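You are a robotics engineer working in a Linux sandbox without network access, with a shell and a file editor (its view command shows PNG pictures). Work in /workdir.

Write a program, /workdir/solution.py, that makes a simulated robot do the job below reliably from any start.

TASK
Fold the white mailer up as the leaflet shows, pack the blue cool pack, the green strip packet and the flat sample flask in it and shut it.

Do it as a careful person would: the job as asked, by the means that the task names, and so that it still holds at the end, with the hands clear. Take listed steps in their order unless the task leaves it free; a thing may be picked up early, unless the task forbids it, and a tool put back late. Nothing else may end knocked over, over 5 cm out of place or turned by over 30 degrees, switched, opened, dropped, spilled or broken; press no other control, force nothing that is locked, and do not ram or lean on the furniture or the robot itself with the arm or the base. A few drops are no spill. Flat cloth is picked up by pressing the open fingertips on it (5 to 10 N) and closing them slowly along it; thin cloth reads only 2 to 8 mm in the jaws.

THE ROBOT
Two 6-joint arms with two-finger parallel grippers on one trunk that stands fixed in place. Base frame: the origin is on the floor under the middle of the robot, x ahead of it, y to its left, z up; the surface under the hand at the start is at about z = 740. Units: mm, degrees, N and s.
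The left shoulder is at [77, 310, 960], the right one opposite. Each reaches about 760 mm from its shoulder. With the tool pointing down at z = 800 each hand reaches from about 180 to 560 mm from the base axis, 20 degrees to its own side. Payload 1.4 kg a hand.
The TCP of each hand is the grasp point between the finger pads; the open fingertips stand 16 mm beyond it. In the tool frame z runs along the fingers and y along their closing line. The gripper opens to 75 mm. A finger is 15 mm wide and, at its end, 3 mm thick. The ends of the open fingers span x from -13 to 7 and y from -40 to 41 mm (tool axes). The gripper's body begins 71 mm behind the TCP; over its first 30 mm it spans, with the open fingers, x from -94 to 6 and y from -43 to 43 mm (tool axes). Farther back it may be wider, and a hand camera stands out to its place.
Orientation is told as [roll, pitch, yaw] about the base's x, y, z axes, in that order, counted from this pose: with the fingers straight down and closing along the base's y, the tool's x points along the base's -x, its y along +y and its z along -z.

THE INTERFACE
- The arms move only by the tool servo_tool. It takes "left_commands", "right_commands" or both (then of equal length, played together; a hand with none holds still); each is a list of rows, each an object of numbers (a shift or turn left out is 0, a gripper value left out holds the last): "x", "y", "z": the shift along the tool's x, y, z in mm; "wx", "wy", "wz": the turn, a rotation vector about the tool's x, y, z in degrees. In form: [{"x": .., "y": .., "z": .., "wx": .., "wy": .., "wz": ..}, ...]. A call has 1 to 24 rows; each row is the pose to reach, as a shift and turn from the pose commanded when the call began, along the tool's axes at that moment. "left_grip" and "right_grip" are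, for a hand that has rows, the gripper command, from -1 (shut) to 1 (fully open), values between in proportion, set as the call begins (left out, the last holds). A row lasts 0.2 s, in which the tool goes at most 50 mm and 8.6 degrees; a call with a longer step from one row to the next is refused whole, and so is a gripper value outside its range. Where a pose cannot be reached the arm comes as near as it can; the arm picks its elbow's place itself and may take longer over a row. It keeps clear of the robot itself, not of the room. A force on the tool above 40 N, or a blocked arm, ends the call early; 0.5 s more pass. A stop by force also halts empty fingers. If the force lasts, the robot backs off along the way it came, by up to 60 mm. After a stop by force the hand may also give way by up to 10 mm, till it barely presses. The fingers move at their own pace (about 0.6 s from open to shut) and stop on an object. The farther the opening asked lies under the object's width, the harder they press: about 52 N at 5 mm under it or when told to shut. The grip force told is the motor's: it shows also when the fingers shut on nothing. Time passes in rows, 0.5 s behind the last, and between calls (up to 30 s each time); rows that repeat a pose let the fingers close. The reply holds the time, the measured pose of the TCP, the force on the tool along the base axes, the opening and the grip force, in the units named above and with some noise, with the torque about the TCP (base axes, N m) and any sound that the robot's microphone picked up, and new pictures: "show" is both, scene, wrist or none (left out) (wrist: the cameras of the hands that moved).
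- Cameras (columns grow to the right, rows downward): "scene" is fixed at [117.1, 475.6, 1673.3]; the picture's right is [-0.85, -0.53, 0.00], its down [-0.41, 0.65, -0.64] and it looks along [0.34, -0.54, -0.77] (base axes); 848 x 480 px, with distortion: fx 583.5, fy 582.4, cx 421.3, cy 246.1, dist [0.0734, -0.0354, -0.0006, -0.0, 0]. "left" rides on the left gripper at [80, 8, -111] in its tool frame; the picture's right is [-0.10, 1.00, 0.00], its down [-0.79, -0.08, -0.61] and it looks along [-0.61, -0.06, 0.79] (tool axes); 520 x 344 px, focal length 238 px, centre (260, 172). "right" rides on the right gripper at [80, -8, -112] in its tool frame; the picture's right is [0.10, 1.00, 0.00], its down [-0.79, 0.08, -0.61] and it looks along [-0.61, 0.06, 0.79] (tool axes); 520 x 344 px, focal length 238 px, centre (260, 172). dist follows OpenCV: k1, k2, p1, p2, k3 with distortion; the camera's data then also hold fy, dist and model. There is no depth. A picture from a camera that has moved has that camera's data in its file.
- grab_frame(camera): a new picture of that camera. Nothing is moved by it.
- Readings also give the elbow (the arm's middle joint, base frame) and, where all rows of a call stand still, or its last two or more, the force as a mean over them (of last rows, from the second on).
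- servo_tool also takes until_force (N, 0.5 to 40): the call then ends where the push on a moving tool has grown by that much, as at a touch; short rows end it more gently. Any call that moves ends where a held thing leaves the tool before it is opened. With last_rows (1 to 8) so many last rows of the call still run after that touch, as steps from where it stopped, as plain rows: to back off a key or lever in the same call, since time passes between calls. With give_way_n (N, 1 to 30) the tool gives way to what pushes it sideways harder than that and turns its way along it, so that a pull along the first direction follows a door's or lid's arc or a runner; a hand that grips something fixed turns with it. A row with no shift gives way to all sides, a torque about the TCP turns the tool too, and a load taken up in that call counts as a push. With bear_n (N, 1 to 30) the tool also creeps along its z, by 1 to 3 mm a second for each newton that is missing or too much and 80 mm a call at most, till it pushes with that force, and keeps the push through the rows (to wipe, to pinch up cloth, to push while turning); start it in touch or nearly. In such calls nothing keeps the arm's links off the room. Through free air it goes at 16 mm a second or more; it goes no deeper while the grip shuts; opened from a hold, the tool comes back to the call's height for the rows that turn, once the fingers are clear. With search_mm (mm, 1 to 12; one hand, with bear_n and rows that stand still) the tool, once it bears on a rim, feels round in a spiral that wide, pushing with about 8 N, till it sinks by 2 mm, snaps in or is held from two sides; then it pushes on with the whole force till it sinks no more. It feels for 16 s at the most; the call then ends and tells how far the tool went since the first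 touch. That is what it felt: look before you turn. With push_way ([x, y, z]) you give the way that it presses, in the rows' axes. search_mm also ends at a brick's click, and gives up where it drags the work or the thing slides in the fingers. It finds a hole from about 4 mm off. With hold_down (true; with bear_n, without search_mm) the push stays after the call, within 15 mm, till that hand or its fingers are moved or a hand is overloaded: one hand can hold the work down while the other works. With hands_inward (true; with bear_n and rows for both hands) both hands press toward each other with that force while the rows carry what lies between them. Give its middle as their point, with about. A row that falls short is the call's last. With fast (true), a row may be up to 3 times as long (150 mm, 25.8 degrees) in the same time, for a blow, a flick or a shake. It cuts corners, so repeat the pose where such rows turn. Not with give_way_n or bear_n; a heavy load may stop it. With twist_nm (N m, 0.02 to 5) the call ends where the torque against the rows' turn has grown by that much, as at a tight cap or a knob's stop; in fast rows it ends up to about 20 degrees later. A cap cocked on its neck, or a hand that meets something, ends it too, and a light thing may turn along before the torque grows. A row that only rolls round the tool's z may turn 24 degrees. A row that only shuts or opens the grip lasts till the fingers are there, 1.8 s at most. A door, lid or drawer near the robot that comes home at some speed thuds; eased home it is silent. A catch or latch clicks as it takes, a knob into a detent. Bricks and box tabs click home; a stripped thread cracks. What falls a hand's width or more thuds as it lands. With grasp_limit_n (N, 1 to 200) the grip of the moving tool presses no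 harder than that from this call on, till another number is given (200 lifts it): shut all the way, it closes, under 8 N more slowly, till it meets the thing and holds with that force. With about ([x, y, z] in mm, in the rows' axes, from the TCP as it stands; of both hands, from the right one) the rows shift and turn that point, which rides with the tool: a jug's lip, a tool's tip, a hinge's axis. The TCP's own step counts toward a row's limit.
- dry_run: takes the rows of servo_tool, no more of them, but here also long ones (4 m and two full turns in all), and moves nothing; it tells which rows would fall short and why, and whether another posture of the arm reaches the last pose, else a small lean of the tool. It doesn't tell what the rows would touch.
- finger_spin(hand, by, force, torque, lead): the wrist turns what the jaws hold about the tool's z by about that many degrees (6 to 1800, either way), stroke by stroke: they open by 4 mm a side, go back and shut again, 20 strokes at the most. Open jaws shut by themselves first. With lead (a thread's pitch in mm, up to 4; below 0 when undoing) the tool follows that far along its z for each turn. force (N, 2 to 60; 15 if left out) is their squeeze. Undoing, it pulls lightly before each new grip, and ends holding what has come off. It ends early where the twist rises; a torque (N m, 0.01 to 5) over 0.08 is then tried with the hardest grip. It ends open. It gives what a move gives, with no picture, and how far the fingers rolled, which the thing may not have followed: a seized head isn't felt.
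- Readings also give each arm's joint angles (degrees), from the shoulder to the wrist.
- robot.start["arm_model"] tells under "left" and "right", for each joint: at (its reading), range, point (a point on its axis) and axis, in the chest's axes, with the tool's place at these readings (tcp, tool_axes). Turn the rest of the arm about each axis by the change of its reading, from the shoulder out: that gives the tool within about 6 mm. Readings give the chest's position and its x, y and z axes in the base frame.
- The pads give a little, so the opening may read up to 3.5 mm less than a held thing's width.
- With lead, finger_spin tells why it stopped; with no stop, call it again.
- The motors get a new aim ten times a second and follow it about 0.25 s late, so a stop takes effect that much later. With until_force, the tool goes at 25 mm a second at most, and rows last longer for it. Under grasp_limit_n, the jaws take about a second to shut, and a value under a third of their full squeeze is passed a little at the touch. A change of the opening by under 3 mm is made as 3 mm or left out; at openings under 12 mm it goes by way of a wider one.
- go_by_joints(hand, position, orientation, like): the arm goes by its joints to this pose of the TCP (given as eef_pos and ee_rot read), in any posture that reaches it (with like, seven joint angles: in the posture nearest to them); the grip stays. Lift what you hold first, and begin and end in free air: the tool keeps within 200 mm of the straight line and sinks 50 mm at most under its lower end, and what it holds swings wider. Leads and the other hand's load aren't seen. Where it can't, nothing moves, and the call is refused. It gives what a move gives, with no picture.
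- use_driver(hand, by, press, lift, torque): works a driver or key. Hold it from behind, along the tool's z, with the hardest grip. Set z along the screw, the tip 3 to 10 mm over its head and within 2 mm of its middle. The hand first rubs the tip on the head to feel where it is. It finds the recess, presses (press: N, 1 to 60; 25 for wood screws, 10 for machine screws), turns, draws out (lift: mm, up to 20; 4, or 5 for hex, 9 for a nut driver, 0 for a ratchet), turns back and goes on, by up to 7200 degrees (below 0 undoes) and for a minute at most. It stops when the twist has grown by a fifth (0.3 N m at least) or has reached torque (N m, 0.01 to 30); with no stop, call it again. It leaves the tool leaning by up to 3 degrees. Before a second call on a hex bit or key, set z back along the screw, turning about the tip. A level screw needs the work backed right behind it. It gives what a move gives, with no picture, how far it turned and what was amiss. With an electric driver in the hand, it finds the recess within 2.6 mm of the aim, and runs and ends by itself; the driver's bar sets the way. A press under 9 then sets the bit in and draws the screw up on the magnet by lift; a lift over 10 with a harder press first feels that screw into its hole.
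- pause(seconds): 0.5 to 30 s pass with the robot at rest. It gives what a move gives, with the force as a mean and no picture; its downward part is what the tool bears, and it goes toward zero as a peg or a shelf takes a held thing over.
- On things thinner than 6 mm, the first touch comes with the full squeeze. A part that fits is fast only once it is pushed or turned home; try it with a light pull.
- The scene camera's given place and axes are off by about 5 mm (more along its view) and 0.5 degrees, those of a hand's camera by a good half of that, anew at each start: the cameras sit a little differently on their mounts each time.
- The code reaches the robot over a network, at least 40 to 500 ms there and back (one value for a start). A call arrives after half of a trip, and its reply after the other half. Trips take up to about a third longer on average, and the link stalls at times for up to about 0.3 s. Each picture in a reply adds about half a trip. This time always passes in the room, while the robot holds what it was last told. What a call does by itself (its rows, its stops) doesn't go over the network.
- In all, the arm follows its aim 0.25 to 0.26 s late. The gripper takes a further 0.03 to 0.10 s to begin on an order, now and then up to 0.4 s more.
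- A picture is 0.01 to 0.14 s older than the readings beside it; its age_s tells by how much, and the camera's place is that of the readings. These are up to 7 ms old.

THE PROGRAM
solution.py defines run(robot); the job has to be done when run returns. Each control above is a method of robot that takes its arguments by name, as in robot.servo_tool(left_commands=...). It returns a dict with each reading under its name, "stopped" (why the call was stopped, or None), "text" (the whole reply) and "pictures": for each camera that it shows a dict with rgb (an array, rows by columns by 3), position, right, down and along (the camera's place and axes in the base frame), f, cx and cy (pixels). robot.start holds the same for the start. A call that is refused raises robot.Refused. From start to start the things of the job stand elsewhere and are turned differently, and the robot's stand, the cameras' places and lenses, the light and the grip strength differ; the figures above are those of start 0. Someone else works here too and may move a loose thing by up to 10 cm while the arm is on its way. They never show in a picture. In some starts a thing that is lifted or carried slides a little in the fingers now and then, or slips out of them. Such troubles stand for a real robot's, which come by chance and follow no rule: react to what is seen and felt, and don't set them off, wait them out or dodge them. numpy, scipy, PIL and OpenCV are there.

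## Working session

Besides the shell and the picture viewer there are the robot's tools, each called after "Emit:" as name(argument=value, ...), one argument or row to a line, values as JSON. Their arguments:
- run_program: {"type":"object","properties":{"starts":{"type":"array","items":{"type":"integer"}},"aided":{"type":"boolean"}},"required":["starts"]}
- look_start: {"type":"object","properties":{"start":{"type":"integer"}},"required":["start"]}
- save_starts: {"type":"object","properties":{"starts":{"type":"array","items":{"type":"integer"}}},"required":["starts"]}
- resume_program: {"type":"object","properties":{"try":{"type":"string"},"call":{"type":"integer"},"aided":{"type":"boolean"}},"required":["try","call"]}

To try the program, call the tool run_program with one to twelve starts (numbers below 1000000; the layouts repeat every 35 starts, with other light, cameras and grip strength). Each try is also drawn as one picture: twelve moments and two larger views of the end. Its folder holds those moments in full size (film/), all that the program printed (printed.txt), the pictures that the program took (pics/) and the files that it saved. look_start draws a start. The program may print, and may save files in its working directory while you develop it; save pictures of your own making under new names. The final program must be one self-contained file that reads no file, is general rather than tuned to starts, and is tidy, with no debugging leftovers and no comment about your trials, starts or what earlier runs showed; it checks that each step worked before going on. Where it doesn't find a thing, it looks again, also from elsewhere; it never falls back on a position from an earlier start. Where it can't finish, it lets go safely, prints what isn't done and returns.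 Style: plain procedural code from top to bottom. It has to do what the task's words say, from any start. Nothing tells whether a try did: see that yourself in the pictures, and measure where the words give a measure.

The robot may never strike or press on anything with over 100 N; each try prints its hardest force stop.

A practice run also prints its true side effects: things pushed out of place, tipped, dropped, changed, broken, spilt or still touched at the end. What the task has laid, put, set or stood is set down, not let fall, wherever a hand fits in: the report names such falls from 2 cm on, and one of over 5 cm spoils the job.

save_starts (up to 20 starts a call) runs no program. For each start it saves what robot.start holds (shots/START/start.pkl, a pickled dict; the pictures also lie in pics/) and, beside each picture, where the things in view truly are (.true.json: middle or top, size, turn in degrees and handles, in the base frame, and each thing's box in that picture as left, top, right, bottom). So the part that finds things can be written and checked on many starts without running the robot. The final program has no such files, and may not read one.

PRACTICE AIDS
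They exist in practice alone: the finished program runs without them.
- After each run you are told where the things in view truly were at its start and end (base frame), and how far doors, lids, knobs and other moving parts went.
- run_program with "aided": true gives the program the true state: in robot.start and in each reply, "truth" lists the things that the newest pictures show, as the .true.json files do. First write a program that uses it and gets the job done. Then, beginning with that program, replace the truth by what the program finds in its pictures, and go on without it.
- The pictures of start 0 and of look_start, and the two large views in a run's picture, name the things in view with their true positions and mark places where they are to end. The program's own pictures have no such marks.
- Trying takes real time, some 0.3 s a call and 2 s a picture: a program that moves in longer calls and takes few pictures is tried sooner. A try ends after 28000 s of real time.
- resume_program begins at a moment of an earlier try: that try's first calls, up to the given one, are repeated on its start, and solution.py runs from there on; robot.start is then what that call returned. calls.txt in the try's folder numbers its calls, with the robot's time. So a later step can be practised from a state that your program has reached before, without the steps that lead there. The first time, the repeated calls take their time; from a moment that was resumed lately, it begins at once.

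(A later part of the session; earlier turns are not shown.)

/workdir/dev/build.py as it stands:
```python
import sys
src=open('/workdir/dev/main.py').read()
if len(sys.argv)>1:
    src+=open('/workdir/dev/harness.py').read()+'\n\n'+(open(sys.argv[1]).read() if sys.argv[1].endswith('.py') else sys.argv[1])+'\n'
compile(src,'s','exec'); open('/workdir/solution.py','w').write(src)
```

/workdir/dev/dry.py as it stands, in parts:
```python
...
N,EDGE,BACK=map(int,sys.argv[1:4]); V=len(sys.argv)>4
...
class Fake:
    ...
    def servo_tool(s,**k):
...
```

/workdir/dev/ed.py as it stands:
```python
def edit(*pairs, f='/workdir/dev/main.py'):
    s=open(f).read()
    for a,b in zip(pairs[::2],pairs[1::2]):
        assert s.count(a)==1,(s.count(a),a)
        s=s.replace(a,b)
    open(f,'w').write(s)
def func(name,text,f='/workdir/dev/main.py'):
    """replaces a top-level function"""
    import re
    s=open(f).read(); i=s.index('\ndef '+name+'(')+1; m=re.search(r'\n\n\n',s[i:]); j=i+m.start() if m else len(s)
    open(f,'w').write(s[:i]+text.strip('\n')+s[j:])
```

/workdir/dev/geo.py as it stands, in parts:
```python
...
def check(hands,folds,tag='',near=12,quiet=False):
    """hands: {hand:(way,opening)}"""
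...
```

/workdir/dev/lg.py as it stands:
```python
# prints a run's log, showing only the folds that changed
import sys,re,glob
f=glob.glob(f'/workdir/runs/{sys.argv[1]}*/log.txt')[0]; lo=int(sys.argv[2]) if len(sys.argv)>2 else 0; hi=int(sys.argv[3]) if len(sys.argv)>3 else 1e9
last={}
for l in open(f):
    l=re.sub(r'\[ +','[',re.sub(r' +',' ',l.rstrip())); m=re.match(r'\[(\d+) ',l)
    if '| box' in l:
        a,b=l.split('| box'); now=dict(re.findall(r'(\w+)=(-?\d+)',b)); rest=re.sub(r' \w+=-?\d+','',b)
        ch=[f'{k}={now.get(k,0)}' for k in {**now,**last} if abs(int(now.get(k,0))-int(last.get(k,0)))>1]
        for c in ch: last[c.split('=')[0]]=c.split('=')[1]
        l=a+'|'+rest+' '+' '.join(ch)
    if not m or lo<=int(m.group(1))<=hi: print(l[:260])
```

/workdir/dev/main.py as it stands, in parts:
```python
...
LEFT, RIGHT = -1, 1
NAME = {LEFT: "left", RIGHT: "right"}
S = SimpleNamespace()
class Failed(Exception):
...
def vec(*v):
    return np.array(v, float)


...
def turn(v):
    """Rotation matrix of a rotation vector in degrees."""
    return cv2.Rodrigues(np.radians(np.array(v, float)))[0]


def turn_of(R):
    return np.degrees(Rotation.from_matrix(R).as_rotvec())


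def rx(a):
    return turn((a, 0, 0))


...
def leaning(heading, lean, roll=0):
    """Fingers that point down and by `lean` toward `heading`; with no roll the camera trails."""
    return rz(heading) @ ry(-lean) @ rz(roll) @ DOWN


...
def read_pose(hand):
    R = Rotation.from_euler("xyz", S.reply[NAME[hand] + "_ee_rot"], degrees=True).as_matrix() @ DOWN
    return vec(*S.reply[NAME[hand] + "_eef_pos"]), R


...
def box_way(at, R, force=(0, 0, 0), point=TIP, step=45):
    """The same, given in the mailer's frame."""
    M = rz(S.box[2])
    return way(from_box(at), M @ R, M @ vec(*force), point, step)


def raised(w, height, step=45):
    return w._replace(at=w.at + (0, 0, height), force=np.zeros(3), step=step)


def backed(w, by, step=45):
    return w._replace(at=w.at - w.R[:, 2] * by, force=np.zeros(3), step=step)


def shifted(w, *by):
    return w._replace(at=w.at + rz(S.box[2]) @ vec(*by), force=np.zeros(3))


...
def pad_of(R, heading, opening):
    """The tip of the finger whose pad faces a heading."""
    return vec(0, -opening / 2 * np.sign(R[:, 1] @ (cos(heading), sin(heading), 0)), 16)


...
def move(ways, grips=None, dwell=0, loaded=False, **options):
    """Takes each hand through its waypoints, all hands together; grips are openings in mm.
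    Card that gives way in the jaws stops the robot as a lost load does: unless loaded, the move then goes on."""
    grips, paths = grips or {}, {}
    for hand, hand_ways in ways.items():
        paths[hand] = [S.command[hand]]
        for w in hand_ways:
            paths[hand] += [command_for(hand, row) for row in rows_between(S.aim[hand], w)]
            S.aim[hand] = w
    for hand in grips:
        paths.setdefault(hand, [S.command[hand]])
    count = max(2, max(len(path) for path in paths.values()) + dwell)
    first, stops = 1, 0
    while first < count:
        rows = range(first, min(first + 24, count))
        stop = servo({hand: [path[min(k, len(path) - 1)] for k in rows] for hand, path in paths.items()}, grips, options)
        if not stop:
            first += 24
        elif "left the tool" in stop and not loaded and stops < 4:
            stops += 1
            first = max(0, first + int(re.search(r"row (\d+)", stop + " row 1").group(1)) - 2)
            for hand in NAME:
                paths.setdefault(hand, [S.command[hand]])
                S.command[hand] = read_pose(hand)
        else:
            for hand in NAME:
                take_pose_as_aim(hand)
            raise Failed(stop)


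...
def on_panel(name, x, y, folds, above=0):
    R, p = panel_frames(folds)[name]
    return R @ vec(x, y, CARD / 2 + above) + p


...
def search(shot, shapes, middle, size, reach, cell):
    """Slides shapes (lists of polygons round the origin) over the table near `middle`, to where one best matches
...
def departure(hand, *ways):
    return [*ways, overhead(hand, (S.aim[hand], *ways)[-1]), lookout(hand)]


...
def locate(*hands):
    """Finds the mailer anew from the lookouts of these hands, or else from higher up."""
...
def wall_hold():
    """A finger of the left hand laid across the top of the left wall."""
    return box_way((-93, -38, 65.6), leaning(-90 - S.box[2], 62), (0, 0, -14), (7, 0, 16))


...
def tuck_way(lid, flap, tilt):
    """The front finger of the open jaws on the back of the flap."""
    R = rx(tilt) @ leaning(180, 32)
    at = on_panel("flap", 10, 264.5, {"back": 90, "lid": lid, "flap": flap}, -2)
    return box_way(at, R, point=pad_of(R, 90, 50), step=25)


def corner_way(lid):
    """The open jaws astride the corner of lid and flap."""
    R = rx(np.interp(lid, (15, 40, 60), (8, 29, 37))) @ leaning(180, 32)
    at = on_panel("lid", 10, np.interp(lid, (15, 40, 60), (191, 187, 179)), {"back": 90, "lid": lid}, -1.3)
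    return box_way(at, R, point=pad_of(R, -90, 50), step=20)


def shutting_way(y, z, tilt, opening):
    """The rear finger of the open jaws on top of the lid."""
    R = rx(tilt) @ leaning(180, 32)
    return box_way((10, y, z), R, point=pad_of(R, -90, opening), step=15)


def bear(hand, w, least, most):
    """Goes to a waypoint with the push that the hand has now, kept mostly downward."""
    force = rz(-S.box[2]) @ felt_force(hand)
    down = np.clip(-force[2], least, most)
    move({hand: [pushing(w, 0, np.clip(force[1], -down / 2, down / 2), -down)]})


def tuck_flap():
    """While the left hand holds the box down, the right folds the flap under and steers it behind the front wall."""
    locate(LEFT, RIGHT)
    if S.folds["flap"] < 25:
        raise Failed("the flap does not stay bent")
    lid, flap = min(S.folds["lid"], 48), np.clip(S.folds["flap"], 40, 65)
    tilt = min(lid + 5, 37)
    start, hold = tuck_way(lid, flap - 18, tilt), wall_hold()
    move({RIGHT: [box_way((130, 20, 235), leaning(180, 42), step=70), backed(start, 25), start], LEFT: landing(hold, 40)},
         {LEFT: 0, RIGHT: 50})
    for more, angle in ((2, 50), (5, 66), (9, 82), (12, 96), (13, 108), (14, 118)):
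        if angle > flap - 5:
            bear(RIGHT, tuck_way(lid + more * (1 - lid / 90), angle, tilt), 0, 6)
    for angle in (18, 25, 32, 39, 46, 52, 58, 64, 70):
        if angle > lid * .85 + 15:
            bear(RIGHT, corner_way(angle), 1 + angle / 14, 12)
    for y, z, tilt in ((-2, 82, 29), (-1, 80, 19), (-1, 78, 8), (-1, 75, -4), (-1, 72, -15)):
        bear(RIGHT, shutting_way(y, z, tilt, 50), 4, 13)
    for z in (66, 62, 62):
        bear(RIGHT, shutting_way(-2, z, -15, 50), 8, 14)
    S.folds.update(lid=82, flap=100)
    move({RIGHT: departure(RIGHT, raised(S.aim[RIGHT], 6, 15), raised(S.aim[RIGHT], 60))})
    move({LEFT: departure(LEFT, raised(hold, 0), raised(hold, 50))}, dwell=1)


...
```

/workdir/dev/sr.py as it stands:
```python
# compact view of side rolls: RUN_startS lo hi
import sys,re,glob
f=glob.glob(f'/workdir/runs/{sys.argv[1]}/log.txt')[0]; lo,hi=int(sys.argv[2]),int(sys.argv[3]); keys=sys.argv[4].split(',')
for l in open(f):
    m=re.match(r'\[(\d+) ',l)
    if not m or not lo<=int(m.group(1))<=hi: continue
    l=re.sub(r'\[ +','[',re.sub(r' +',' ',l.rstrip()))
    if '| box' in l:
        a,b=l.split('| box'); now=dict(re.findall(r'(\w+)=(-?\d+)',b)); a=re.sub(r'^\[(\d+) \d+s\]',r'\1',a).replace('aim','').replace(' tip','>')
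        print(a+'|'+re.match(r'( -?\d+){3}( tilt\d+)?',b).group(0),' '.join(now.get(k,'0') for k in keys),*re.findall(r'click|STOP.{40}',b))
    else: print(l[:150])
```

```bash
cd /workdir/dev; echo "== 37"; python sr.py 059_start37 432 459 F,B,Lid,Tk,lW,rW | cut -c1-170;  echo "== 42"; python sr.py 059_start42 406 437 F,B,Lid,Tk,lW,rW| cut -c1-170; echo "== 61"; python sr.py 059_start61 394 426 F,B,Lid,Tk,lW,rW| cut -c1-170
```

```text
== 37
432 R [10 22 172]>[10 26 176] f[0 0 -1] w50 | 409 -1 -91 90 91 9 76 93 94
433 R [10 18 158]>[9 18 162] f[0 0 -2] w50 | 409 -1 -91 90 91 13 92 93 94
434 R [10 20 149]>[10 18 155] f[-1 0 -4] w50 | 409 -1 -91 90 91 14 99 93 94
435 R [10 22 141]>[11 16 137] f[0 1 -3] w50 | 409 -1 -91 90 91 8 120 93 94
436 R [10 8 130]>[10 13 125] f[1 -1 -1] w50 | 409 -1 -91 90 91 10 122 93 94
437 R [10 1 123]>[11 6 121] f[1 -2 -1] w50 | 408 -1 -91 90 91 16 122 93 94
438 R [10 -6 116]>[11 -2 116] f[0 -3 -3] w51 | 408 -1 -91 90 91 23 121 93 94
439 R [10 -11 108]>[11 -7 110] f[0 -2 -4] w51 | 408 -1 -91 90 91 29 121 93 94
440 R [10 -15 99]>[10 -12 103] f[0 -2 -5] w51 | 408 -1 -91 90 91 35 122 93 94
441 R [10 -17 92]>[10 -14 97] f[-1 -1 -6] w51 | 408 -1 -91 90 91 39 122 93 94
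442 R [10 -19 84]>[10 -16 88] f[-1 -1 -8] w51 | 408 -1 -91 90 91 45 124 93 94
443 R [10 -21 78]>[11 -17 82] f[-1 -1 -9] w51 | 408 -1 -91 90 91 49 125 93 94
444 R [10 -24 72]>[11 -18 78] f[-1 0 -10] w52 | 408 -1 -91 90 91 52 126 93 94
445 R [10 -24 70]>[12 -14 75] f[0 -2 -10] w51 | 408 -1 -91 90 91 54 131 93 94
446 R [10 -25 72]>[14 -26 66] f[0 -2 -9] w52 | 406 -3 -92 90 91 76 126 93 94
447 R [10 -26 75]>[13 -24 77] f[-1 -2 -11] w52 | 406 -3 -92 90 91 67 126 93 94
448 R [10 -26 77]>[13 -18 88] f[-2 -2 -14] w52 | 406 -3 -92 90 90 57 126 93 94
449 R [10 -25 78]>[13 -12 97] f[-2 -2 -18] w52 | 406 -3 -92 90 89 48 126 93 94
450 R [10 -26 72]>[14 -15 91] f[-2 -3 -20] w52 | 406 -3 -92 90 89 48 125 93 94
451 R [10 -26 68]>[14 -15 90] f[-3 -3 -21] w52 | 406 -3 -92 90 89 49 125 93 94
452 R [10 -26 68]>[14 -15 90] f[-3 -2 -21] w52 | 406 -3 -92 90 89 49 125 93 94
453 R [146 -28 233]>[13 -27 133] f[39 3 28] w50 | 405 -3 -92 90 89 41 74 93 94 STOP stopped in row 7 (right hand): the held
454 L [-90 -38 72]>[-93 -47 66] f[1 1 -14] w0 R [146 -28 233]>[144 -27 233] f[0 0 0] w50 | 405 -3 -92 90 90 41 74 93 94
455 L [-134 -28 230]>[-134 -28 225] f[0 0 2] w0 | 405 -3 -92 90 90 41 74 93 94
456 L [-134 -28 230]>[-134 -28 225] f[0 0 2] w75 R [146 -28 233]>[145 -28 233] f[0 0 0] w75 | 405 -3 -92 90 90 41 74 93 94
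[458 599s] FIT L 0.94 139 dbox [-5 -3 -2] err [-10 1 1] dtcp [0 0 0] lid=42/41.3 flap=73/74.0
[458 599s] FIT R 0.94 145 dbox [0 1 0] err [-10 2 1] dtcp [0 0 0] lid=42/41.3 flap=73/74.0
[458 599s] FAILED <run_path>.Failed: the flap did not go in box 405 -3 -92 F=90 B=90 Lid=41 Tk=74 lfe=90 lbe=90 lO=90 lT=85 lI=95 lW=93 rfe=90 rbe=90 
== 42
[406 750s] FIT L 0.91 158 dbox [0 3 1] err [-2 2 0] dtcp [0 0 0] lid=-1/-1.4 flap=52/50.8
[406 750s] FIT R 0.91 158 dbox [0 -1 0] err [-2 1 0] dtcp [0 0 0] lid=-1/-1.4 flap=51/50.8
407 L [-90 -38 72]>[-93 -48 65] f[1 1 -13] w0 R [10 60 208]>[9 59 209] f[0 0 0] w50 | 402 0 -89 90 89 0 51 95 96
408 R [10 46 199]>[10 47 196] f[0 0 0] w50 | 402 0 -89 90 90 2 55 95 96
409 R [10 32 187]>[9 36 190] f[0 0 0] w50 | 402 0 -89 90 91 5 60 95 96
410 R [10 22 172]>[10 23 177] f[0 0 -2] w50 | 402 0 -89 90 91 9 75 95 96
411 R [10 18 158]>[10 17 163] f[0 0 -3] w50 | 402 0 -89 90 91 13 93 95 96
412 R [10 19 148]>[11 17 153] f[-1 1 -4] w50 | 402 0 -89 90 91 15 105 95 96
413 R [10 22 141]>[11 16 135] f[0 1 -3] w50 | 402 0 -89 90 91 8 122 95 95
414 R [10 8 130]>[12 12 124] f[1 0 -1] w50 | 401 0 -89 90 91 10 122 95 95
415 R [10 1 123]>[14 4 121] f[0 -1 -2] w50 | 399 -1 -91 90 91 16 122 95 95
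416 R [10 -6 116]>[14 -3 115] f[-1 -2 -3] w50 | 399 -1 -91 90 91 22 122 95 95
417 R [10 -11 108]>[14 -9 109] f[-1 -1 -5] w51 | 399 -1 -91 90 91 29 122 95 95
418 R [10 -15 99]>[14 -13 102] f[-1 0 -6] w50 | 399 -1 -91 90 91 34 122 95 95
419 R [10 -17 92]>[14 -14 93] f[-1 0 -7] w50 | 399 -1 -91 90 91 40 124 95 95
420 R [10 -19 84]>[14 -16 85] f[-1 0 -8] w51 | 399 -1 -91 90 91 46 126 95 95
421 R [10 -21 78]>[14 -17 81] f[-1 1 -10] w51 | 399 -1 -91 90 91 49 126 95 95
422 R [10 -24 72]>[12 -6 88] f[-2 1 -13] w50 | 399 -2 -91 90 91 40 121 95 95 STOP stopped in row 1 (right hand): the held
423 L [-90 -38 72]>[-93 -50 66] f[1 2 -14] w0 R [10 -24 72]>[12 -13 82] f[-1 1 -12] w52 | 398 -2 -91 90 91 41 118 95 95
424 R [10 -24 70]>[12 -8 80] f[-1 -1 -13] w50 | 398 -2 -91 90 91 37 123 95 95
425 R [10 -25 72]>[12 10 92] f[-2 -4 -15] w48 | 399 -1 -91 90 90 25 123 95 95 STOP stopped in row 2 (right hand): the held
426 L [-90 -38 72]>[-92 -51 66] f[1 2 -14] w0 R [10 -25 72]>[12 1 85] f[-1 -3 -14] w52 | 399 -1 -91 90 91 24 109 95 95
427 R [10 -26 75]>[14 3 88] f[-2 -6 -15] w52 | 399 -1 -91 90 91 14 109 95 95
428 R [10 -26 77]>[14 8 91] f[-2 -9 -16] w52 | 399 -1 -91 90 91 4 109 95 95
429 R [10 -25 78]>[14 15 95] f[-2 -10 -17] w52 | 399 -1 -91 90 91 -6 109 95 95
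430 R [10 -26 72]>[13 15 94] f[-3 -10 -20] w52 | 398 -1 -91 90 91 -5 109 95 95
431 R [10 -26 68]>[13 15 94] f[-3 -10 -21] w52 | 398 -1 -91 90 91 -5 109 95 95
432 R [10 -26 68]>[13 15 94] f[-3 -10 -21] w52 | 398 -1 -91 90 91 -5 109 95 95
433 R [141 -28 231]>[144 -30 222] f[0 0 3] w52 | 342 -153 -105 tilt16 90 90 -10 110 95 95
434 L [-139 -27 231]>[-138 -30 227] f[0 0 1] w0 | 342 -153 -105 tilt16 90 90 -10 110 95 95
435 L [-139 -27 231]>[-139 -30 227] f[0 0 1] w75 R [141 -28 231]>[145 -30 225] f[0 0 2] w75 | 345 -154 -103 90 90 -2 76 95 94
[437 800s] FIT L 0.86 105 dbox [-58 -153 -14] err [-3 3 0] dtcp [0 0 0] lid=-3/-2.1 flap=48/75.7
[437 800s] FIT R 0.86 31 dbox [0 -1 0] err [-3 2 0] dtcp [0 0 0] lid=-2/-2.1 flap=47/75.7
[437 800s] FAILED <run_path>.Failed: the flap did not go in box 345 -154 -103 F=90 B=90 Lid=-2 Tk=76 lfe=90 lbe=90 lO=90 lT=81 lI=98 lW=95 rfe=90 rbe=
== 61
[394 620s] FIT L 0.93 168 dbox [0 4 1] err [2 0 1] dtcp [0 0 0] lid=0/-0.4 flap=49/48.7
[394 620s] FIT R 0.93 173 dbox [-2 0 -1] err [-1 0 0] dtcp [0 0 0] lid=0/-0.4 flap=49/48.7
395 L [-90 -38 72]>[-93 -42 68] f[1 1 -14] w0 R [10 58 209]>[8 57 210] f[0 0 0] w50 | 398 4 -90 90 90 0 49 96 97
396 R [10 42 199]>[9 43 197] f[0 0 1] w50 | 398 4 -90 90 90 4 54 96 97
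397 R [10 29 186]>[8 34 190] f[0 -1 0] w50 | 398 4 -90 90 91 6 63 96 97
398 R [10 19 171]>[8 23 177] f[0 0 -1] w50 | 398 4 -90 90 91 10 77 96 97
399 R [10 15 157]>[8 14 162] f[0 0 -2] w50 | 398 4 -90 90 91 15 93 96 97
400 R [10 17 148]>[9 15 153] f[0 1 -4] w50 | 398 4 -90 90 91 17 105 96 97
401 R [10 20 140]>[10 14 133] f[1 1 -2] w50 | 398 4 -90 90 91 11 124 96 95
402 R [10 8 130]>[8 12 125] f[1 -1 0] w50 | 398 4 -90 90 91 10 123 96 95
403 R [10 1 123]>[10 5 121] f[1 -2 -1] w50 | 396 3 -91 90 91 17 122 96 95
404 R [10 -6 116]>[10 -2 115] f[0 -3 -2] w50 | 396 3 -91 90 91 23 122 96 95
405 R [10 -11 108]>[10 -8 109] f[0 -3 -4] w51 | 396 3 -91 90 91 30 121 96 95
406 R [10 -15 99]>[10 -12 103] f[0 -2 -5] w51 | 396 3 -91 90 91 35 122 96 95
407 R [10 -17 92]>[10 -14 96] f[-1 -2 -6] w51 | 396 3 -91 90 91 40 123 96 95
408 R [10 -19 84]>[10 -15 88] f[0 -2 -7] w51 | 396 3 -91 90 91 46 124 96 95
409 R [10 -21 78]>[10 -16 83] f[0 -2 -8] w51 | 396 3 -91 90 91 49 125 96 95
410 R [10 -24 72]>[8 -5 89] f[-1 -3 -10] w49 | 396 4 -91 90 91 42 124 96 95 STOP stopped in row 1 (right hand): the held
411 L [-90 -38 72]>[-93 -43 68] f[1 1 -14] w0 R [10 -24 72]>[8 -12 83] f[0 -3 -9] w51 | 395 4 -91 90 91 44 121 96 95
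412 R [10 -24 70]>[8 -9 82] f[0 -4 -11] w51 | 395 4 -91 90 91 41 124 96 95
413 R [10 -25 72]>[8 -5 82] f[0 -7 -11] w51 | 395 4 -91 90 91 36 129 96 95
414 R [10 -26 75]>[9 -2 87] f[-1 -7 -12] w50 | 395 4 -91 90 91 26 129 96 95
415 R [10 -26 77]>[9 2 90] f[-1 -8 -15] w50 | 395 4 -91 90 91 16 130 96 95
416 R [10 -25 78]>[9 9 96] f[-2 -9 -17] w50 | 395 4 -91 90 91 7 130 96 95
417 R [10 -26 72]>[7 21 105] f[-3 -10 -22] w50 | 395 4 -91 tilt1 90 90 10 131 96 95 STOP stopped in row 1 (right hand): the held
[417 651s] FAILED Refused: row 1 steps farther than a row can; nothing moved box 395 4 -91 tilt1 F=90 B=90 Lid=10 Tk=131 lfe=90 lbe=90 lO=90 lT=83 lI=
419 L [-90 -38 72]>[-77 -28 110] f[2 1 -10] w35 | 397 4 -92 90 89 9 131 97 95
420 L [-169 -38 114]>[-159 -16 159] f[2 -1 -12] w35 | 396 4 -92 90 89 8 131 91 95
421 L [-137 -29 233]>[-146 -26 278] f[5 4 -15] w35 | 396 4 -92 90 89 8 131 91 95
422 R [10 -26 72]>[-17 52 172] f[-6 -2 -25] w59 | 416 15 -91 tilt7 90 89 11 68 91 95
423 R [58 -6 146]>[43 43 247] f[-7 2 -26] w59 | 418 15 -91 90 89 19 64 91 95
424 R [138 -24 228]>[136 -1 299] f[-5 6 -18] w59 | 418 15 -91 90 89 19 64 91 95
[424 661s] FAILED Refused: row 1 steps farther than a row can; nothing moved box 418 15 -91 F=90 B=89 Lid=19 Tk=64 lfe=90 lbe=90 lO=90 lT=83 lI=96 lW=
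426 L [-137 -29 233]>[-147 -27 278] f[5 4 -15] w45 | 418 15 -91 90 89 19 64 91 95
```

```bash
cd /workdir/dev
cat ed.py; sed -n 1,60p geo.py; cat dry.py | head -70
```

```text
def edit(*pairs, f='/workdir/dev/main.py'):
    s=open(f).read()
    for a,b in zip(pairs[::2],pairs[1::2]):
        assert s.count(a)==1,(s.count(a),a)
        s=s.replace(a,b)
    open(f,'w').write(s)
def func(name,text,f='/workdir/dev/main.py'):
    """replaces a top-level function"""
    import re
    s=open(f).read(); i=s.index('\ndef '+name+'(')+1; m=re.search(r'\n\n\n',s[i:]); j=i+m.start() if m else len(s)
    open(f,'w').write(s[:i]+text.strip('\n')+s[j:])
from main import *
from scipy.spatial import cKDTree
np.set_printoptions(precision=1,suppress=True,linewidth=170)
def boxpts(lo,hi,d=7):
    g=[np.linspace(a,b,max(2,int((b-a)/d)+1)) for a,b in zip(lo,hi)]
    P=np.stack(np.meshgrid(*g,indexing='ij'),-1).reshape(-1,3)
    return P[(np.isclose(P,lo)|np.isclose(P,hi)).any(1)]
def cyl(a,b,r,d=9):
    a,b=vec(*a),vec(*b); z=unit(b-a); x=unit(np.cross(z,(.3,.5,.8))); y=np.cross(z,x)
    return np.array([a+(b-a)*t+r*(x*cos(k)+y*sin(k)) for t in np.linspace(0,1,int(np.linalg.norm(b-a)/d)+2) for k in np.arange(0,360,20)])
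def finger(s,w):
    P=[]
    for z in np.r_[np.arange(16,-50,-3),-51,-56,-60]:
        xf=np.interp(-z,[-16,-8,28,42,50,60],[-8,-14,-45,-70,-94,-94]); t=np.interp(-z,[-16,12,52],[2,5.6,23])
        for x in np.linspace(7,xf,int((7-xf)/4)+2):
            for y in ((0,t) if xf<x<7 and z>-59 else np.linspace(0,t,int(t/4)+2)): P.append((x,s*(w/2+y),z))
    return np.array(P)
_H={}
def toolpts(w):
    w=round(w)
    if w not in _H: _H[w]={'f+':finger(1,w),'f-':finger(-1,w),'body':np.r_[boxpts((-88,-43,-101),(8,43,-68)),cyl((-44,0,-100),(-44,0,-195),31),boxpts((-95,-22,-125),(-75,22,-95))],
      'cam':np.r_[boxpts((-14,-6,-128),(78,6,-116)),boxpts((70,-22,-138),(104,22,-104))]}
    return _H[w]
def handpts(hand,w,opening):
    p=w.at-w.R@w.point; q,m=joints(hand,p,w.R); _,_,pts,ax=chain(hand,q)
    D={k:v@w.R.T+p for k,v in toolpts(opening).items()}
    up=-hand*ax[4]
    D['wrist']=np.r_[cyl(pts[4]+up*30,pts[4]+up*85,32),cyl(pts[3]-ax[3]*35,pts[3]+ax[3]*35,35)]
    D['arm']=np.r_[cyl(pts[2],pts[3],36,15),cyl(pts[1],pts[2],36,20)]
    return D,q,m
def polydist(P,poly):
    a=poly; e=np.roll(poly,-1,0)-a; d=P[:,None,:2]-a
    t=np.clip((d*e).sum(-1)/(e*e).sum(-1),0,1); dd=np.linalg.norm(d-t[...,None]*e,axis=-1).min(1)
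    c=((a[:,1]>P[:,None,1])!=(a[:,1]+e[:,1]>P[:,None,1]))&(d[...,0]<e[:,0]*d[...,1]/(e[:,1]+1e-12))
    return np.where(c.sum(1)%2==1,0,dd)
def nm(k): return k if isinstance(k,str) else 'LR'[k[1]>0]+k[0].replace(' ','')
def check(hands,folds,tag='',near=12,quiet=False):
    """hands: {hand:(way,opening)}"""
    F=panel_frames(folds); out=tag; clouds={}; worst=99
    for h,(w,o) in hands.items():
        D,q,m=handpts(h,w,o); clouds[h]=np.concatenate(list(D.values())); worst=min(worst,m)
        out+=f' | {"LR"[h>0]} m={m:.0f}'+(f' q={np.round(q).astype(int)}' if m<6 else '')
        for part,P in D.items():
            if P[:,2].min()-TABLE<near and part[0]!='f': out+=f' {part}/table={P[:,2].min()-TABLE:.0f}'
            if part!='arm':
                d=np.linalg.norm(np.maximum(0,np.c_[P[:,0]-160,np.abs(P[:,2]-821)-41]),axis=1).min()
                if d<25: out+=f' {part}/plank={d:.0f}'
            B=(P-vec(S.box[0],S.box[1],TABLE))@rz(S.box[2])
            for k,(R,p) in F.items():
                L=(B-p)@R; L=L[np.abs(L[:,2]-1.3)<near+2]
                if not len(L) or (part[0]=='f' and abs(R[2,2]-1)<1e-3 and abs(p[2])<.1): continue
                d=np.hypot(polydist(L,PANELS[k].outline),np.maximum(0,np.abs(L[:,2]-1.3)-1.3)).min()
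                if d<near: out+=f' {part}/{nm(k)}={d:.0f}'
    if len(clouds)==2:
        d=cKDTree(clouds[1]).query(clouds[-1])[0].min(); out+=f' | hands={d:.0f}'
    if not quiet: print(out)
    return worst
def draw(hands,folds,views=((0,90),(0,15)),size=330,scale=.62,centre=(0,20,60)):
    ims=[]; F=panel_frames(folds)
    for az,el in views:
# runs the steps against a fake robot that follows commands exactly: slips in the code, joint limits, clearances.  dry.py START EDGE BACK [v] [first step]
import sys,os,pickle,json,numpy as np
N,EDGE,BACK=map(int,sys.argv[1:4]); V=len(sys.argv)>4
os.makedirs(f'/tmp/dry_start{N}',exist_ok=True); os.chdir(f'/tmp/dry_start{N}'); sys.path.insert(0,'/workdir'); sys.path.insert(0,'/workdir/dev')
import solution as M, geo
from scipy.spatial.transform import Rotation as Ro
from scipy.spatial import cKDTree
T={}
for c in ('scene','left','right'):
    j=json.load(open(f'/workdir/shots/{N}/pics/000_{c}.true.json'))
    for t in (j if isinstance(j,list) else j.get('things',j)): T.setdefault(t['name'],t)
AIM={}; LASTAIM={}
_cf=M.command_for
def command_for(h,w):
    r=_cf(h,w); AIM[h,tuple(r[0].round(2))]=w; return r
M.command_for=command_for
class Fake:
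    Refused=RuntimeError
    def __init__(s):
        s.start=pickle.load(open(f'/workdir/shots/{N}/start.pkl','rb')); s.start.pop('truth',None); s.r=dict(s.start); s.r['text']=''; s.r['stopped']=None; s.t=0; s.cmd=None
    def servo_tool(s,**k):
        rows=len(k.get('left_commands') or k['right_commands']); worst={}; gap=(999,); hits={}
        fr=sys._getframe(4); where=f'{fr.f_code.co_name}:{fr.f_lineno}'
        for i in range(rows):
            now={}
            for h,n in M.NAME.items():
                p,R=s.cmd[h]
                if n+'_commands' in k:
                    r=k[n+'_commands'][i]; p,R=p+R@[r['x'],r['y'],r['z']],R@M.turn([r['wx'],r['wy'],r['wz']])
                    q,m=M.way_joints(h,M.way(p,R,point=(0,0,0)))
                    if m<worst.get(n,(3,))[0]: worst[n]=(round(m),i+1,q.round().astype(int))
                now[h]=p,R; LASTAIM[h]=AIM.get((h,tuple(p.round(2))),LASTAIM.get(h,M.S.aim[h]))
            if not V and np.linalg.norm(now[1][0]-now[-1][0])>300: continue
            C={h:geo.handpts(h,LASTAIM[h],s.r[M.NAME[h]+'_width'])[0] for h in now}
            if np.linalg.norm(now[1][0]-now[-1][0])<420:
                Tr=cKDTree(np.concatenate([v[::3] for v in C[1].values()]))
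                gap=min([gap]+[(round(Tr.query(v[::3],distance_upper_bound=60)[0].min().clip(0,999)),i+1,kk) for kk,v in C[-1].items()])
            if V and rows>3:
                for h,n in M.NAME.items():
                    if n+'_commands' not in k or h in M.S.holds and 'let_go' not in where: continue
                    for part,P in C[h].items():
                        if part[0]!='f' and P[:,2].min()<765: hits.setdefault(f'{n[0]}:{part}/table',[]).append((round(P[:,2].min()-740),i+1))
                        B=(P[::2]-M.from_box((0,0,0)))@M.rz(M.S.box[2])
                        for name,(R,p) in M.panel_frames(M.S.folds).items():
                            if abs(R[2,2]-1)<2e-2 and abs(p[2])<8: continue
                            L=(B-p)@R; o=M.PANELS[name].outline; L=L[(np.abs(L[:,2]-1.3)<12)&(L[:,:2]>o.min(0)-10).all(1)&(L[:,:2]<o.max(0)+10).all(1)]
                            if len(L):
                                d=np.hypot(geo.polydist(L,o),np.maximum(0,np.abs(L[:,2]-1.3)-1.3)).min()
                                if d<9: hits.setdefault(f'{n[0]}:{part[0]}/{geo.nm(name)}',[]).append((round(d),i+1))
        s.cmd=now; s.r=dict(s.r)
        if worst or gap[0]<20 or hits: print(where,f'({rows})',worst or '',f'gap {gap}' if gap[0]<20 else '',*[f'{a}={min(b)[0]}@{b[0][1]}-{b[-1][1]}' for a,b in hits.items()])
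        for h,n in M.NAME.items():
            if n+'_commands' in k:
                w=M.S.aim[h]; p,R=M.chain(h,M.way_joints(h,w)[0]-M.joint_error(h))[:2]
                s.r[n+'_eef_pos']=p; s.r[n+'_ee_rot']=Ro.from_matrix(R@M.DOWN).as_euler('xyz',degrees=True)
                if n+'_grip' in k:
                    s.r[n+'_width']=(k[n+'_grip']+1)*37.5
                    if k[n+'_grip']==-1: s.r[n+'_width']={10:lambda:M.SIZE[fr.f_locals['name']][1],12:lambda:68}.get(k.get('grasp_limit_n'),lambda:4)()
        s.t+=rows*.2+.7; s.r['t']=s.t; s.r['text']='click'; s.r['stopped']=None; return s.r
    def grab_frame(s,camera): s.t+=.8; return {'pictures':s.start['pictures']}
    def pause(s,seconds): s.t+=seconds; return s.r
M.fit_mailer=lambda *a,**k: 200
def search_mailer(shot,reach,*a): return 1,(M.vec(*T['white mailer']['centre'][:2],T['white mailer']['yaw']) if reach==240 else M.S.box)
M.match_mailer=lambda shots,loose,starts:(starts[0],1); M.search_mailer=search_mailer; M.find_mount=lambda s: None
def spot(name,*a):
    t=T.get(M.TNAME[name],dict(centre=(329,-542),yaw=44,size=(2,1))); M.S.items.setdefault(name,M.vec(*t['centre'][:2],t['yaw']+90*(t['size'][1]>t['size'][0]))); return True
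M.spot=spot
SEEN=set()
def in_box(n):
    r=n in SEEN; SEEN.add(n); return r and M.S.folds['lid']<65
```

```bash
cd /workdir/dev; cat > q1.py <<'EOF'
from geo import *
import main as M
S.box=vec(400,0,-90)
folds={'front':90,'back':90,'flap':122}
for s in (-1,1):
    folds.update({('front ear',s):90,('back ear',s):90,('outer',s):90,('top',s):90,('inner',s):90,('wing',s):93})
def cw(lid,lean=32,x=20):
    R = rx(lid+2) @ leaning(180, lean)
    at = on_panel("lid", x, 187, {"back": 90, "lid": lid}, -1.3)
    return box_way(at, R, point=pad_of(R, -90, 50))
def lp(lid,lean=40,x=-50,t=0):
    return box_way(on_panel("lid", x, 202, {"back": 90, "lid": lid}, -1.3), rx(t)@leaning(0,lean))
for bx in (370,400,440):
  S.box=vec(bx,0,-90)
  for lid in (30,45,55,60):
    check({RIGHT:(cw(lid),50),LEFT:(lp(lid),0)},{**folds,'lid':lid},f'x{bx} lid{lid}',near=12)
  check({RIGHT:(backed(cw(55),70),50),LEFT:(lp(88),0)},{**folds,'lid':88,'flap':92},'back')
  check({RIGHT:(backed(cw(55),20),50),LEFT:(lp(88),0)},{**folds,'lid':88,'flap':92},'back20')
EOF
python q1.py
```

```text
x370 lid30 | R m=41 f+/flap=1 f-/lid=0 f-/flap=0 | L m=53 f+/lid=0 f+/flap=10 f-/lid=0 f-/flap=4 | hands=13
x370 lid45 | R m=27 f+/flap=1 f-/lid=0 f-/flap=0 | L m=54 f+/lid=0 f-/lid=0 f-/flap=8 | hands=36
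x370 lid55 | R m=22 f+/front=6 f+/flap=1 f-/lid=0 f-/flap=0 | L m=54 f+/lid=0 f-/lid=0 f-/flap=11 | hands=50
x370 lid60 | R m=17 f+/front=0 f+/flap=1 f-/lid=0 f-/flap=0 body/plank=21 | L m=54 f+/lid=0 f-/lid=0 f-/flap=12 | hands=55
back | R m=9 | L m=49 f+/lid=0 f-/lid=0 | hands=74
back20 | R m=18 f+/front=9 f+/lid=0 f+/flap=4 | L m=49 f+/lid=0 f-/lid=0 | hands=31
x400 lid30 | R m=46 f+/flap=1 f-/lid=0 f-/flap=0 | L m=51 f+/lid=0 f+/flap=10 f-/lid=0 f-/flap=4 | hands=13
x400 lid45 | R m=32 f+/flap=1 f-/lid=0 f-/flap=0 | L m=53 f+/lid=0 f-/lid=0 f-/flap=8 | hands=36
x400 lid55 | R m=26 f+/front=6 f+/flap=1 f-/lid=0 f-/flap=0 | L m=53 f+/lid=0 f-/lid=0 f-/flap=11 | hands=50
x400 lid60 | R m=19 f+/front=0 f+/flap=1 f-/lid=0 f-/flap=0 | L m=53 f+/lid=0 f-/lid=0 f-/flap=12 | hands=55
back | R m=13 | L m=54 f+/lid=0 f-/lid=0 | hands=74
back20 | R m=22 f+/front=9 f+/lid=0 f+/flap=4 | L m=54 f+/lid=0 f-/lid=0 | hands=31
x440 lid30 | R m=54 f+/flap=1 f-/lid=0 f-/flap=0 | L m=45 f+/lid=0 f+/flap=10 f-/lid=0 f-/flap=4 | hands=13
x440 lid45 | R m=39 f+/flap=1 f-/lid=0 f-/flap=0 | L m=51 f+/lid=0 f-/lid=0 f-/flap=8 | hands=36
x440 lid55 | R m=32 f+/front=6 f+/flap=1 f-/lid=0 f-/flap=0 | L m=52 f+/lid=0 f-/lid=0 f-/flap=11 | hands=50
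x440 lid60 | R m=22 f+/front=0 f+/flap=1 f-/lid=0 f-/flap=0 | L m=52 f+/lid=0 f-/lid=0 f-/flap=12 | hands=55
back | R m=18 | L m=53 f+/lid=0 f-/lid=0 | hands=74
back20 | R m=28 f+/front=9 f+/lid=0 f+/flap=4 | L m=53 f+/lid=0 f-/lid=0 | hands=31
```

```bash
cd /workdir/dev; cp main.py main_059b.py; cat > e1.py <<'EOF'
from ed import *
func('servo','''
def long_step(a, b, far, spin):
    return np.linalg.norm(b[0] - a[0]) > far or np.linalg.norm(turn_of(a[1].T @ b[1])) > spin


def in_short_steps(rows):
    """Rows of commanded poses, with more put in wherever a step is longer than the robot takes."""
    for before, row in zip([S.command] + rows, rows):
        if any(long_step(before[hand], row[hand], 140, 24) for hand in row):
            halfway = {hand: ((before[hand][0] + p) / 2, R @ turn(turn_of(R.T @ before[hand][1]) / 2))
                       for hand, (p, R) in row.items()}
            k = next(k for k, other in enumerate(rows) if other is row)
            return in_short_steps(rows[:k] + [halfway] + rows[k:])
    return rows


def servo(rows, grips, options):
    """Plays up to 24 rows, each a commanded pose for the hands that move. Returns why it stopped, if it did."""
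    call = dict(options)
    for hand in rows[0]:
        p0, R0 = S.command[hand]
        path = [row[hand] for row in rows]
        if any(long_step(a, b, 48, 8.4) for a, b in zip([(p0, R0)] + path, path)):
            call["fast"] = True
        steps = [map(float, (*R0.T @ (p - p0), *turn_of(R0.T @ R))) for p, R in path]
        call[NAME[hand] + "_commands"] = [dict(zip(("x", "y", "z", "wx", "wy", "wz"), step)) for step in steps]
        if hand in grips:
            call[NAME[hand] + "_grip"] = float(np.clip(grips[hand] / 37.5 - 1, -1, 1))
    S.reply = S.robot.servo_tool(**call)
    S.command.update(rows[-1])
    S.heard += S.reply["text"]
    return S.reply["stopped"] or ("out of reach" if "out of reach" in S.reply["text"] else "")
''')
edit('''    first, stops = 1, 0
    while first < count:
        rows = range(first, min(first + 24, count))
        stop = servo({hand: [path[min(k, len(path) - 1)] for k in rows] for hand, path in paths.items()}, grips, options)
        if not stop:
            first += 24
        elif "left the tool" in stop and not loaded and stops < 4:
            stops += 1
            first = max(0, first + int(re.search(r"row (\\d+)", stop + " row 1").group(1)) - 2)
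            for hand in NAME:
                paths.setdefault(hand, [S.command[hand]])
                S.command[hand] = read_pose(hand)
''','''    rows, stops = [{hand: path[min(k, len(path) - 1)] for hand, path in paths.items()} for k in range(1, count)], 0
    while rows:
        rows = in_short_steps(rows)
        stop = servo(rows[:24], grips, options)
        if not stop:
            rows = rows[24:]
        elif "left the tool" in stop and not loaded and stops < 4:
            stops += 1
            done = int(re.search(r"row (\\d+)", stop + " row 1").group(1)) - 2
            rows = [{**S.command, **row} for row in rows[np.clip(done, 0, len(rows) - 1):]]
            S.command = {hand: read_pose(hand) for hand in NAME}
''')
func('corner_way','''
def corner_way(lid, press):
    """The open jaws astride the corner of lid and flap: the lid lies on the rear pad, the flap's edge on the other."""
    R = rx(lid + 2) @ leaning(180, 32)
    at = on_panel("lid", 20, 188, {"back": 90, "lid": lid}, -1.3)
    return box_way(at, R, (0, 0, -press), pad_of(R, -90, 50), 20)
''')
func('shutting_way','''
def shutting_way(lid, press):
    """The left fingertips on top of the lid, near its front edge."""
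    at = on_panel("lid", -48, 203, {"back": 90, "lid": lid}, -1.3)
    return box_way(at, leaning(0, 38), rx((lid - 90) / 2) @ vec(0, 0, -press), (7, 0, 16), 20)
''')
func('tuck_flap','''
def tuck_flap():
    """The right hand folds the flap under and lowers it behind the front wall; the left then presses the lid down."""
    locate(LEFT, RIGHT)
    if S.folds["flap"] < 25:
        raise Failed("the flap does not stay bent")
    lid, flap = min(S.folds["lid"], 48), np.clip(S.folds["flap"], 40, 65)
    start = tuck_way(lid, flap - 18, lid + 5)
    waiting = raised(shifted(shutting_way(55, 0), -70, 0, 0), 50, 70)
    move({RIGHT: [box_way((130, 20, 235), leaning(180, 42), step=70), backed(start, 25), start], LEFT: [waiting]},
         {LEFT: 0, RIGHT: 50})
    for more, angle in ((2, 50), (5, 66), (9, 82), (12, 96), (13, 108), (14, 118)):
        if angle > flap - 5:
            bear(RIGHT, tuck_way(lid + more * (1 - lid / 90), angle, lid + 5), 0, 6)
    for angles in ((15, 25), (33, 41), (48, 55)):
        move({RIGHT: [corner_way(angle, 2 + angle / 14) for angle in angles if angle > lid]})
    move({LEFT: [raised(shutting_way(55, 0), 25, 40), shutting_way(55, 0)]})
    move({LEFT: [shutting_way(64, 5), shutting_way(73, 6)], RIGHT: [corner_way(55, 1)]})
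    move({RIGHT: [backed(S.aim[RIGHT], 30, 20)]})
    move({RIGHT: [backed(S.aim[RIGHT], 35)], LEFT: [shutting_way(80, 8)]})
    move({RIGHT: departure(RIGHT, raised(shifted(S.aim[RIGHT], 40, 0, 0), 40)), LEFT: [shutting_way(90, 12)]}, dwell=5)
    S.folds.update(lid=86, flap=95)
    move({LEFT: departure(LEFT, raised(S.aim[LEFT], 3, 20), raised(S.aim[LEFT], 60))}, dwell=1)
''')
edit('on_panel("flap", 10, 264.5,','on_panel("flap", 20, 264.5,',
 'box_way((-93, -38, 65.6), leaning(-90 - S.box[2], 62)','box_way((-91, -26, 65.6), leaning(-90 - S.box[2], 62)')
EOF
python e1.py; sed -i 's/fr=sys._getframe(4)/fr=sys._getframe(4)/' dry.py; python build.py "LAST=99"; python dry.py 27 230 720; python dry.py 3 140 605; python dry.py 19 365 860
```

```text
27 sim time 554 calls 389 
crease_front:1220 (8) {'left': (2, 6, array([ 67,  59,  56,  68, 124,  37]))} 
3 sim time 564 calls 395 
crease_back:1267 (2) {'left': (3, 2, array([ 65,  36, 140, -40, 130, -37]))} 
19 sim time 588 calls 409 
```

```bash
cd /workdir/dev; python lg.py 059_start55 | tail -32 | cut -c1-200; echo; python lg.py 059_start60 | tail -32 | cut -c1-220
```

```text
[74 108s] R aim[41 363 5] tip[41 364 5] f[0 0 0] w50 | 500 -54 174 
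[75 110s] R aim[179 287 190] tip[180 286 189] f[0 0 0] w50 | 500 -54 174 
[75 110s] STEP 4 lay the flask aside ok real 185s box 500 -54 174
[76 112s] L aim[99 -188 235] tip[101 -187 235] f[0 0 0] w75 R aim[68 93 234] tip[68 93 235] f[0 0 0] w74 | 500 -54 174 
[78 112s] FIT L 0.94 205 dbox [-3 1 0] err [-4 2 0] dtcp [1 0 0]
[78 112s] FIT R 0.94 128 dbox [2 0 0] err [-3 2 0] dtcp [0 0 0]
[78 112s] FAILED <run_path>.Failed: the mailer lies out of reach box 500 -54 174
[80 115s] L aim[98 -186 235] tip[98 -185 236] f[0 0 0] w75 | 500 -54 174 
[81 116s] L aim[98 -186 235] tip[98 -185 236] f[0 0 0] w75 | 500 -54 174 
[82 118s] L aim[98 -186 235] tip[98 -185 236] f[0 0 0] w75 | 500 -54 174 
[83 119s] R aim[66 94 234] tip[66 95 236] f[0 0 0] w74 | 500 -54 174 
[84 121s] R aim[66 94 234] tip[66 95 236] f[0 0 0] w74 | 500 -54 174 
[85 122s] R aim[66 94 234] tip[66 95 236] f[0 0 0] w74 | 500 -54 174 
[87 122s] FIT L 0.96 205 dbox [-1 -1 0] err [-3 1 0] dtcp [0 0 0]
[87 122s] FIT R 0.96 128 dbox [1 0 0] err [-2 1 0] dtcp [0 0 0]
[87 122s] FAILED <run_path>.Failed: the mailer lies out of reach box 500 -54 174
[89 125s] L aim[99 -187 235] tip[99 -186 236] f[0 0 0] w75 | 500 -54 174 
[90 126s] L aim[99 -187 235] tip[99 -186 236] f[0 0 0] w75 | 500 -54 174 
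[91 128s] L aim[99 -187 235] tip[99 -186 236] f[0 0 0] w75 | 500 -54 174 
[92 129s] R aim[66 93 234] tip[68 92 233] f[0 0 0] w74 | 500 -54 174 
[93 130s] R aim[66 93 234] tip[68 92 233] f[0 0 0] w74 | 500 -54 174 
[94 132s] R aim[66 93 234] tip[68 92 233] f[0 0 0] w74 | 500 -54 174 
[96 132s] FIT L 0.95 200 dbox [-1 0 0] err [-3 1 -1] dtcp [0 0 0]
[96 132s] FIT R 0.95 128 dbox [1 0 0] err [-2 1 0] dtcp [0 0 0]
[96 132s] FAILED <run_path>.Failed: the mailer lies out of reach box 500 -54 174
[98 135s] L aim[100 -187 235] tip[99 -186 236] f[0 0 0] w75 | 500 -54 174 
[99 136s] L aim[100 -187 235] tip[99 -186 236] f[0 0 0] w75 | 500 -54 174 
[100 137s] L aim[100 -187 235] tip[99 -186 236] f[0 0 0] w75 | 500 -54 174 
[101 139s] R aim[67 93 234] tip[68 92 233] f[0 0 0] w74 | 500 -54 174 
[102 140s] R aim[67 93 234] tip[68 92 233] f[0 0 0] w74 | 500 -54 174 
[103 142s] R aim[67 93 234] tip[68 92 233] f[0 0 0] w74 | 500 -54 174 
[104 142s] STEP 5 slide the blank into place GAVE UP real 231s box 500 -54 174

[48 49s] SPOT cool pack True 0.91 [213. 257.9 -70. ] true ([224.0, 249.0, 748.0], -72.0)
[49 51s] L aim[-137 326 97] tip[-135 325 97] f[0 0 0] w75 | 423 -61 6 
[50 51s] SPOT cool pack True 0.83 [211.3 257.2 -70. ] true ([224.0, 249.0, 748.0], -72.0)
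[51 52s] L aim[-182 332 17] tip[-173 332 65] f[-3 5 -35] w0 | 423 -61 6 left hand out of reach, approached as far as the arm can: row 1 (row 1: the arm would meet the robot's body; short by 12.0 mm and 1.0 degrees) 
[51 52s] FAILED <run_path>.Failed: out of reach box 423 -61 6
[53 54s] L aim[-173 332 65] tip[-178 332 62] f[1 0 2] w35 | 423 -61 6 
[54 55s] L aim[-142 316 148] tip[-145 315 146] f[1 0 1] w35 | 423 -61 6 
[55 57s] L aim[-1 201 233] tip[-5 204 232] f[1 0 0] w35 | 423 -61 6 
[56 58s] R aim[-121 -216 228] tip[-118 -216 232] f[0 0 -1] w75 | 423 -61 6 
[57 59s] R aim[-121 -216 228] tip[-118 -216 232] f[0 0 -1] w75 | 423 -61 6 
[58 61s] R aim[-41 -84 233] tip[-41 -86 241] f[0 1 -2] w75 | 423 -61 6 
[59 63s] L aim[-138 326 96] tip[-142 325 99] f[1 1 -1] w75 | 423 -61 6 
[60 63s] SPOT cool pack True 0.78 [211.9 257.8 -70. ] true ([224.0, 249.0, 748.0], -72.0)
[61 64s] L aim[-181 332 17] tip[-175 328 68] f[-3 6 -37] w0 | 423 -61 6 left hand out of reach, approached as far as the arm can: row 1 (row 1: the arm would meet the robot's body; short by 17.0 mm and 1.0 degrees) 
[61 64s] FAILED <run_path>.Failed: out of reach box 423 -61 6
[63 66s] L aim[-175 328 68] tip[-177 329 67] f[0 0 0] w35 | 423 -61 6 
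[64 67s] L aim[-144 312 151] tip[-144 313 151] f[0 0 0] w35 | 423 -61 6 
[65 69s] L aim[-1 201 233] tip[2 202 239] f[0 0 -2] w35 | 423 -61 6 
[66 70s] R aim[-41 -86 241] tip[-39 -84 241] f[0 0 0] w75 | 423 -61 6 
[67 71s] R aim[-41 -86 241] tip[-39 -84 241] f[0 0 0] w75 | 423 -61 6 
[68 72s] R aim[-41 -84 233] tip[-39 -82 233] f[0 0 0] w75 | 423 -61 6 
[69 74s] L aim[-138 326 96] tip[-141 327 97] f[0 0 0] w75 | 423 -61 6 
[70 74s] SPOT cool pack True 0.78 [212.1 258. -70. ] true ([224.0, 249.0, 748.0], -72.0)
[71 75s] L aim[-181 332 17] tip[-175 334 68] f[-3 5 -37] w0 | 423 -61 6 left hand out of reach, approached as far as the arm can: row 1 (row 1: the arm would meet the robot's body; short by 16.0 mm and 1.0 degrees) 
[71 75s] FAILED <run_path>.Failed: out of reach box 423 -61 6
[73 76s] L aim[-175 334 68] tip[-178 334 66] f[1 0 1] w35 | 423 -61 6 
[74 78s] L aim[-144 318 151] tip[-148 317 147] f[1 0 2] w35 | 423 -61 6 
[75 80s] L aim[-1 201 233] tip[-5 200 232] f[0 0 0] w35 | 423 -61 6 
[76 81s] R aim[-39 -82 233] tip[-40 -80 226] f[0 -1 2] w75 | 423 -61 6 
[77 82s] R aim[-39 -82 233] tip[-40 -80 226] f[0 -1 2] w75 | 423 -61 6 
[78 83s] R aim[-41 -84 233] tip[-41 -81 226] f[0 -1 2] w75 | 423 -61 6 
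[78 83s] STEP 2 lay the cool pack aside GAVE UP real 145s box 423 -61 6
```

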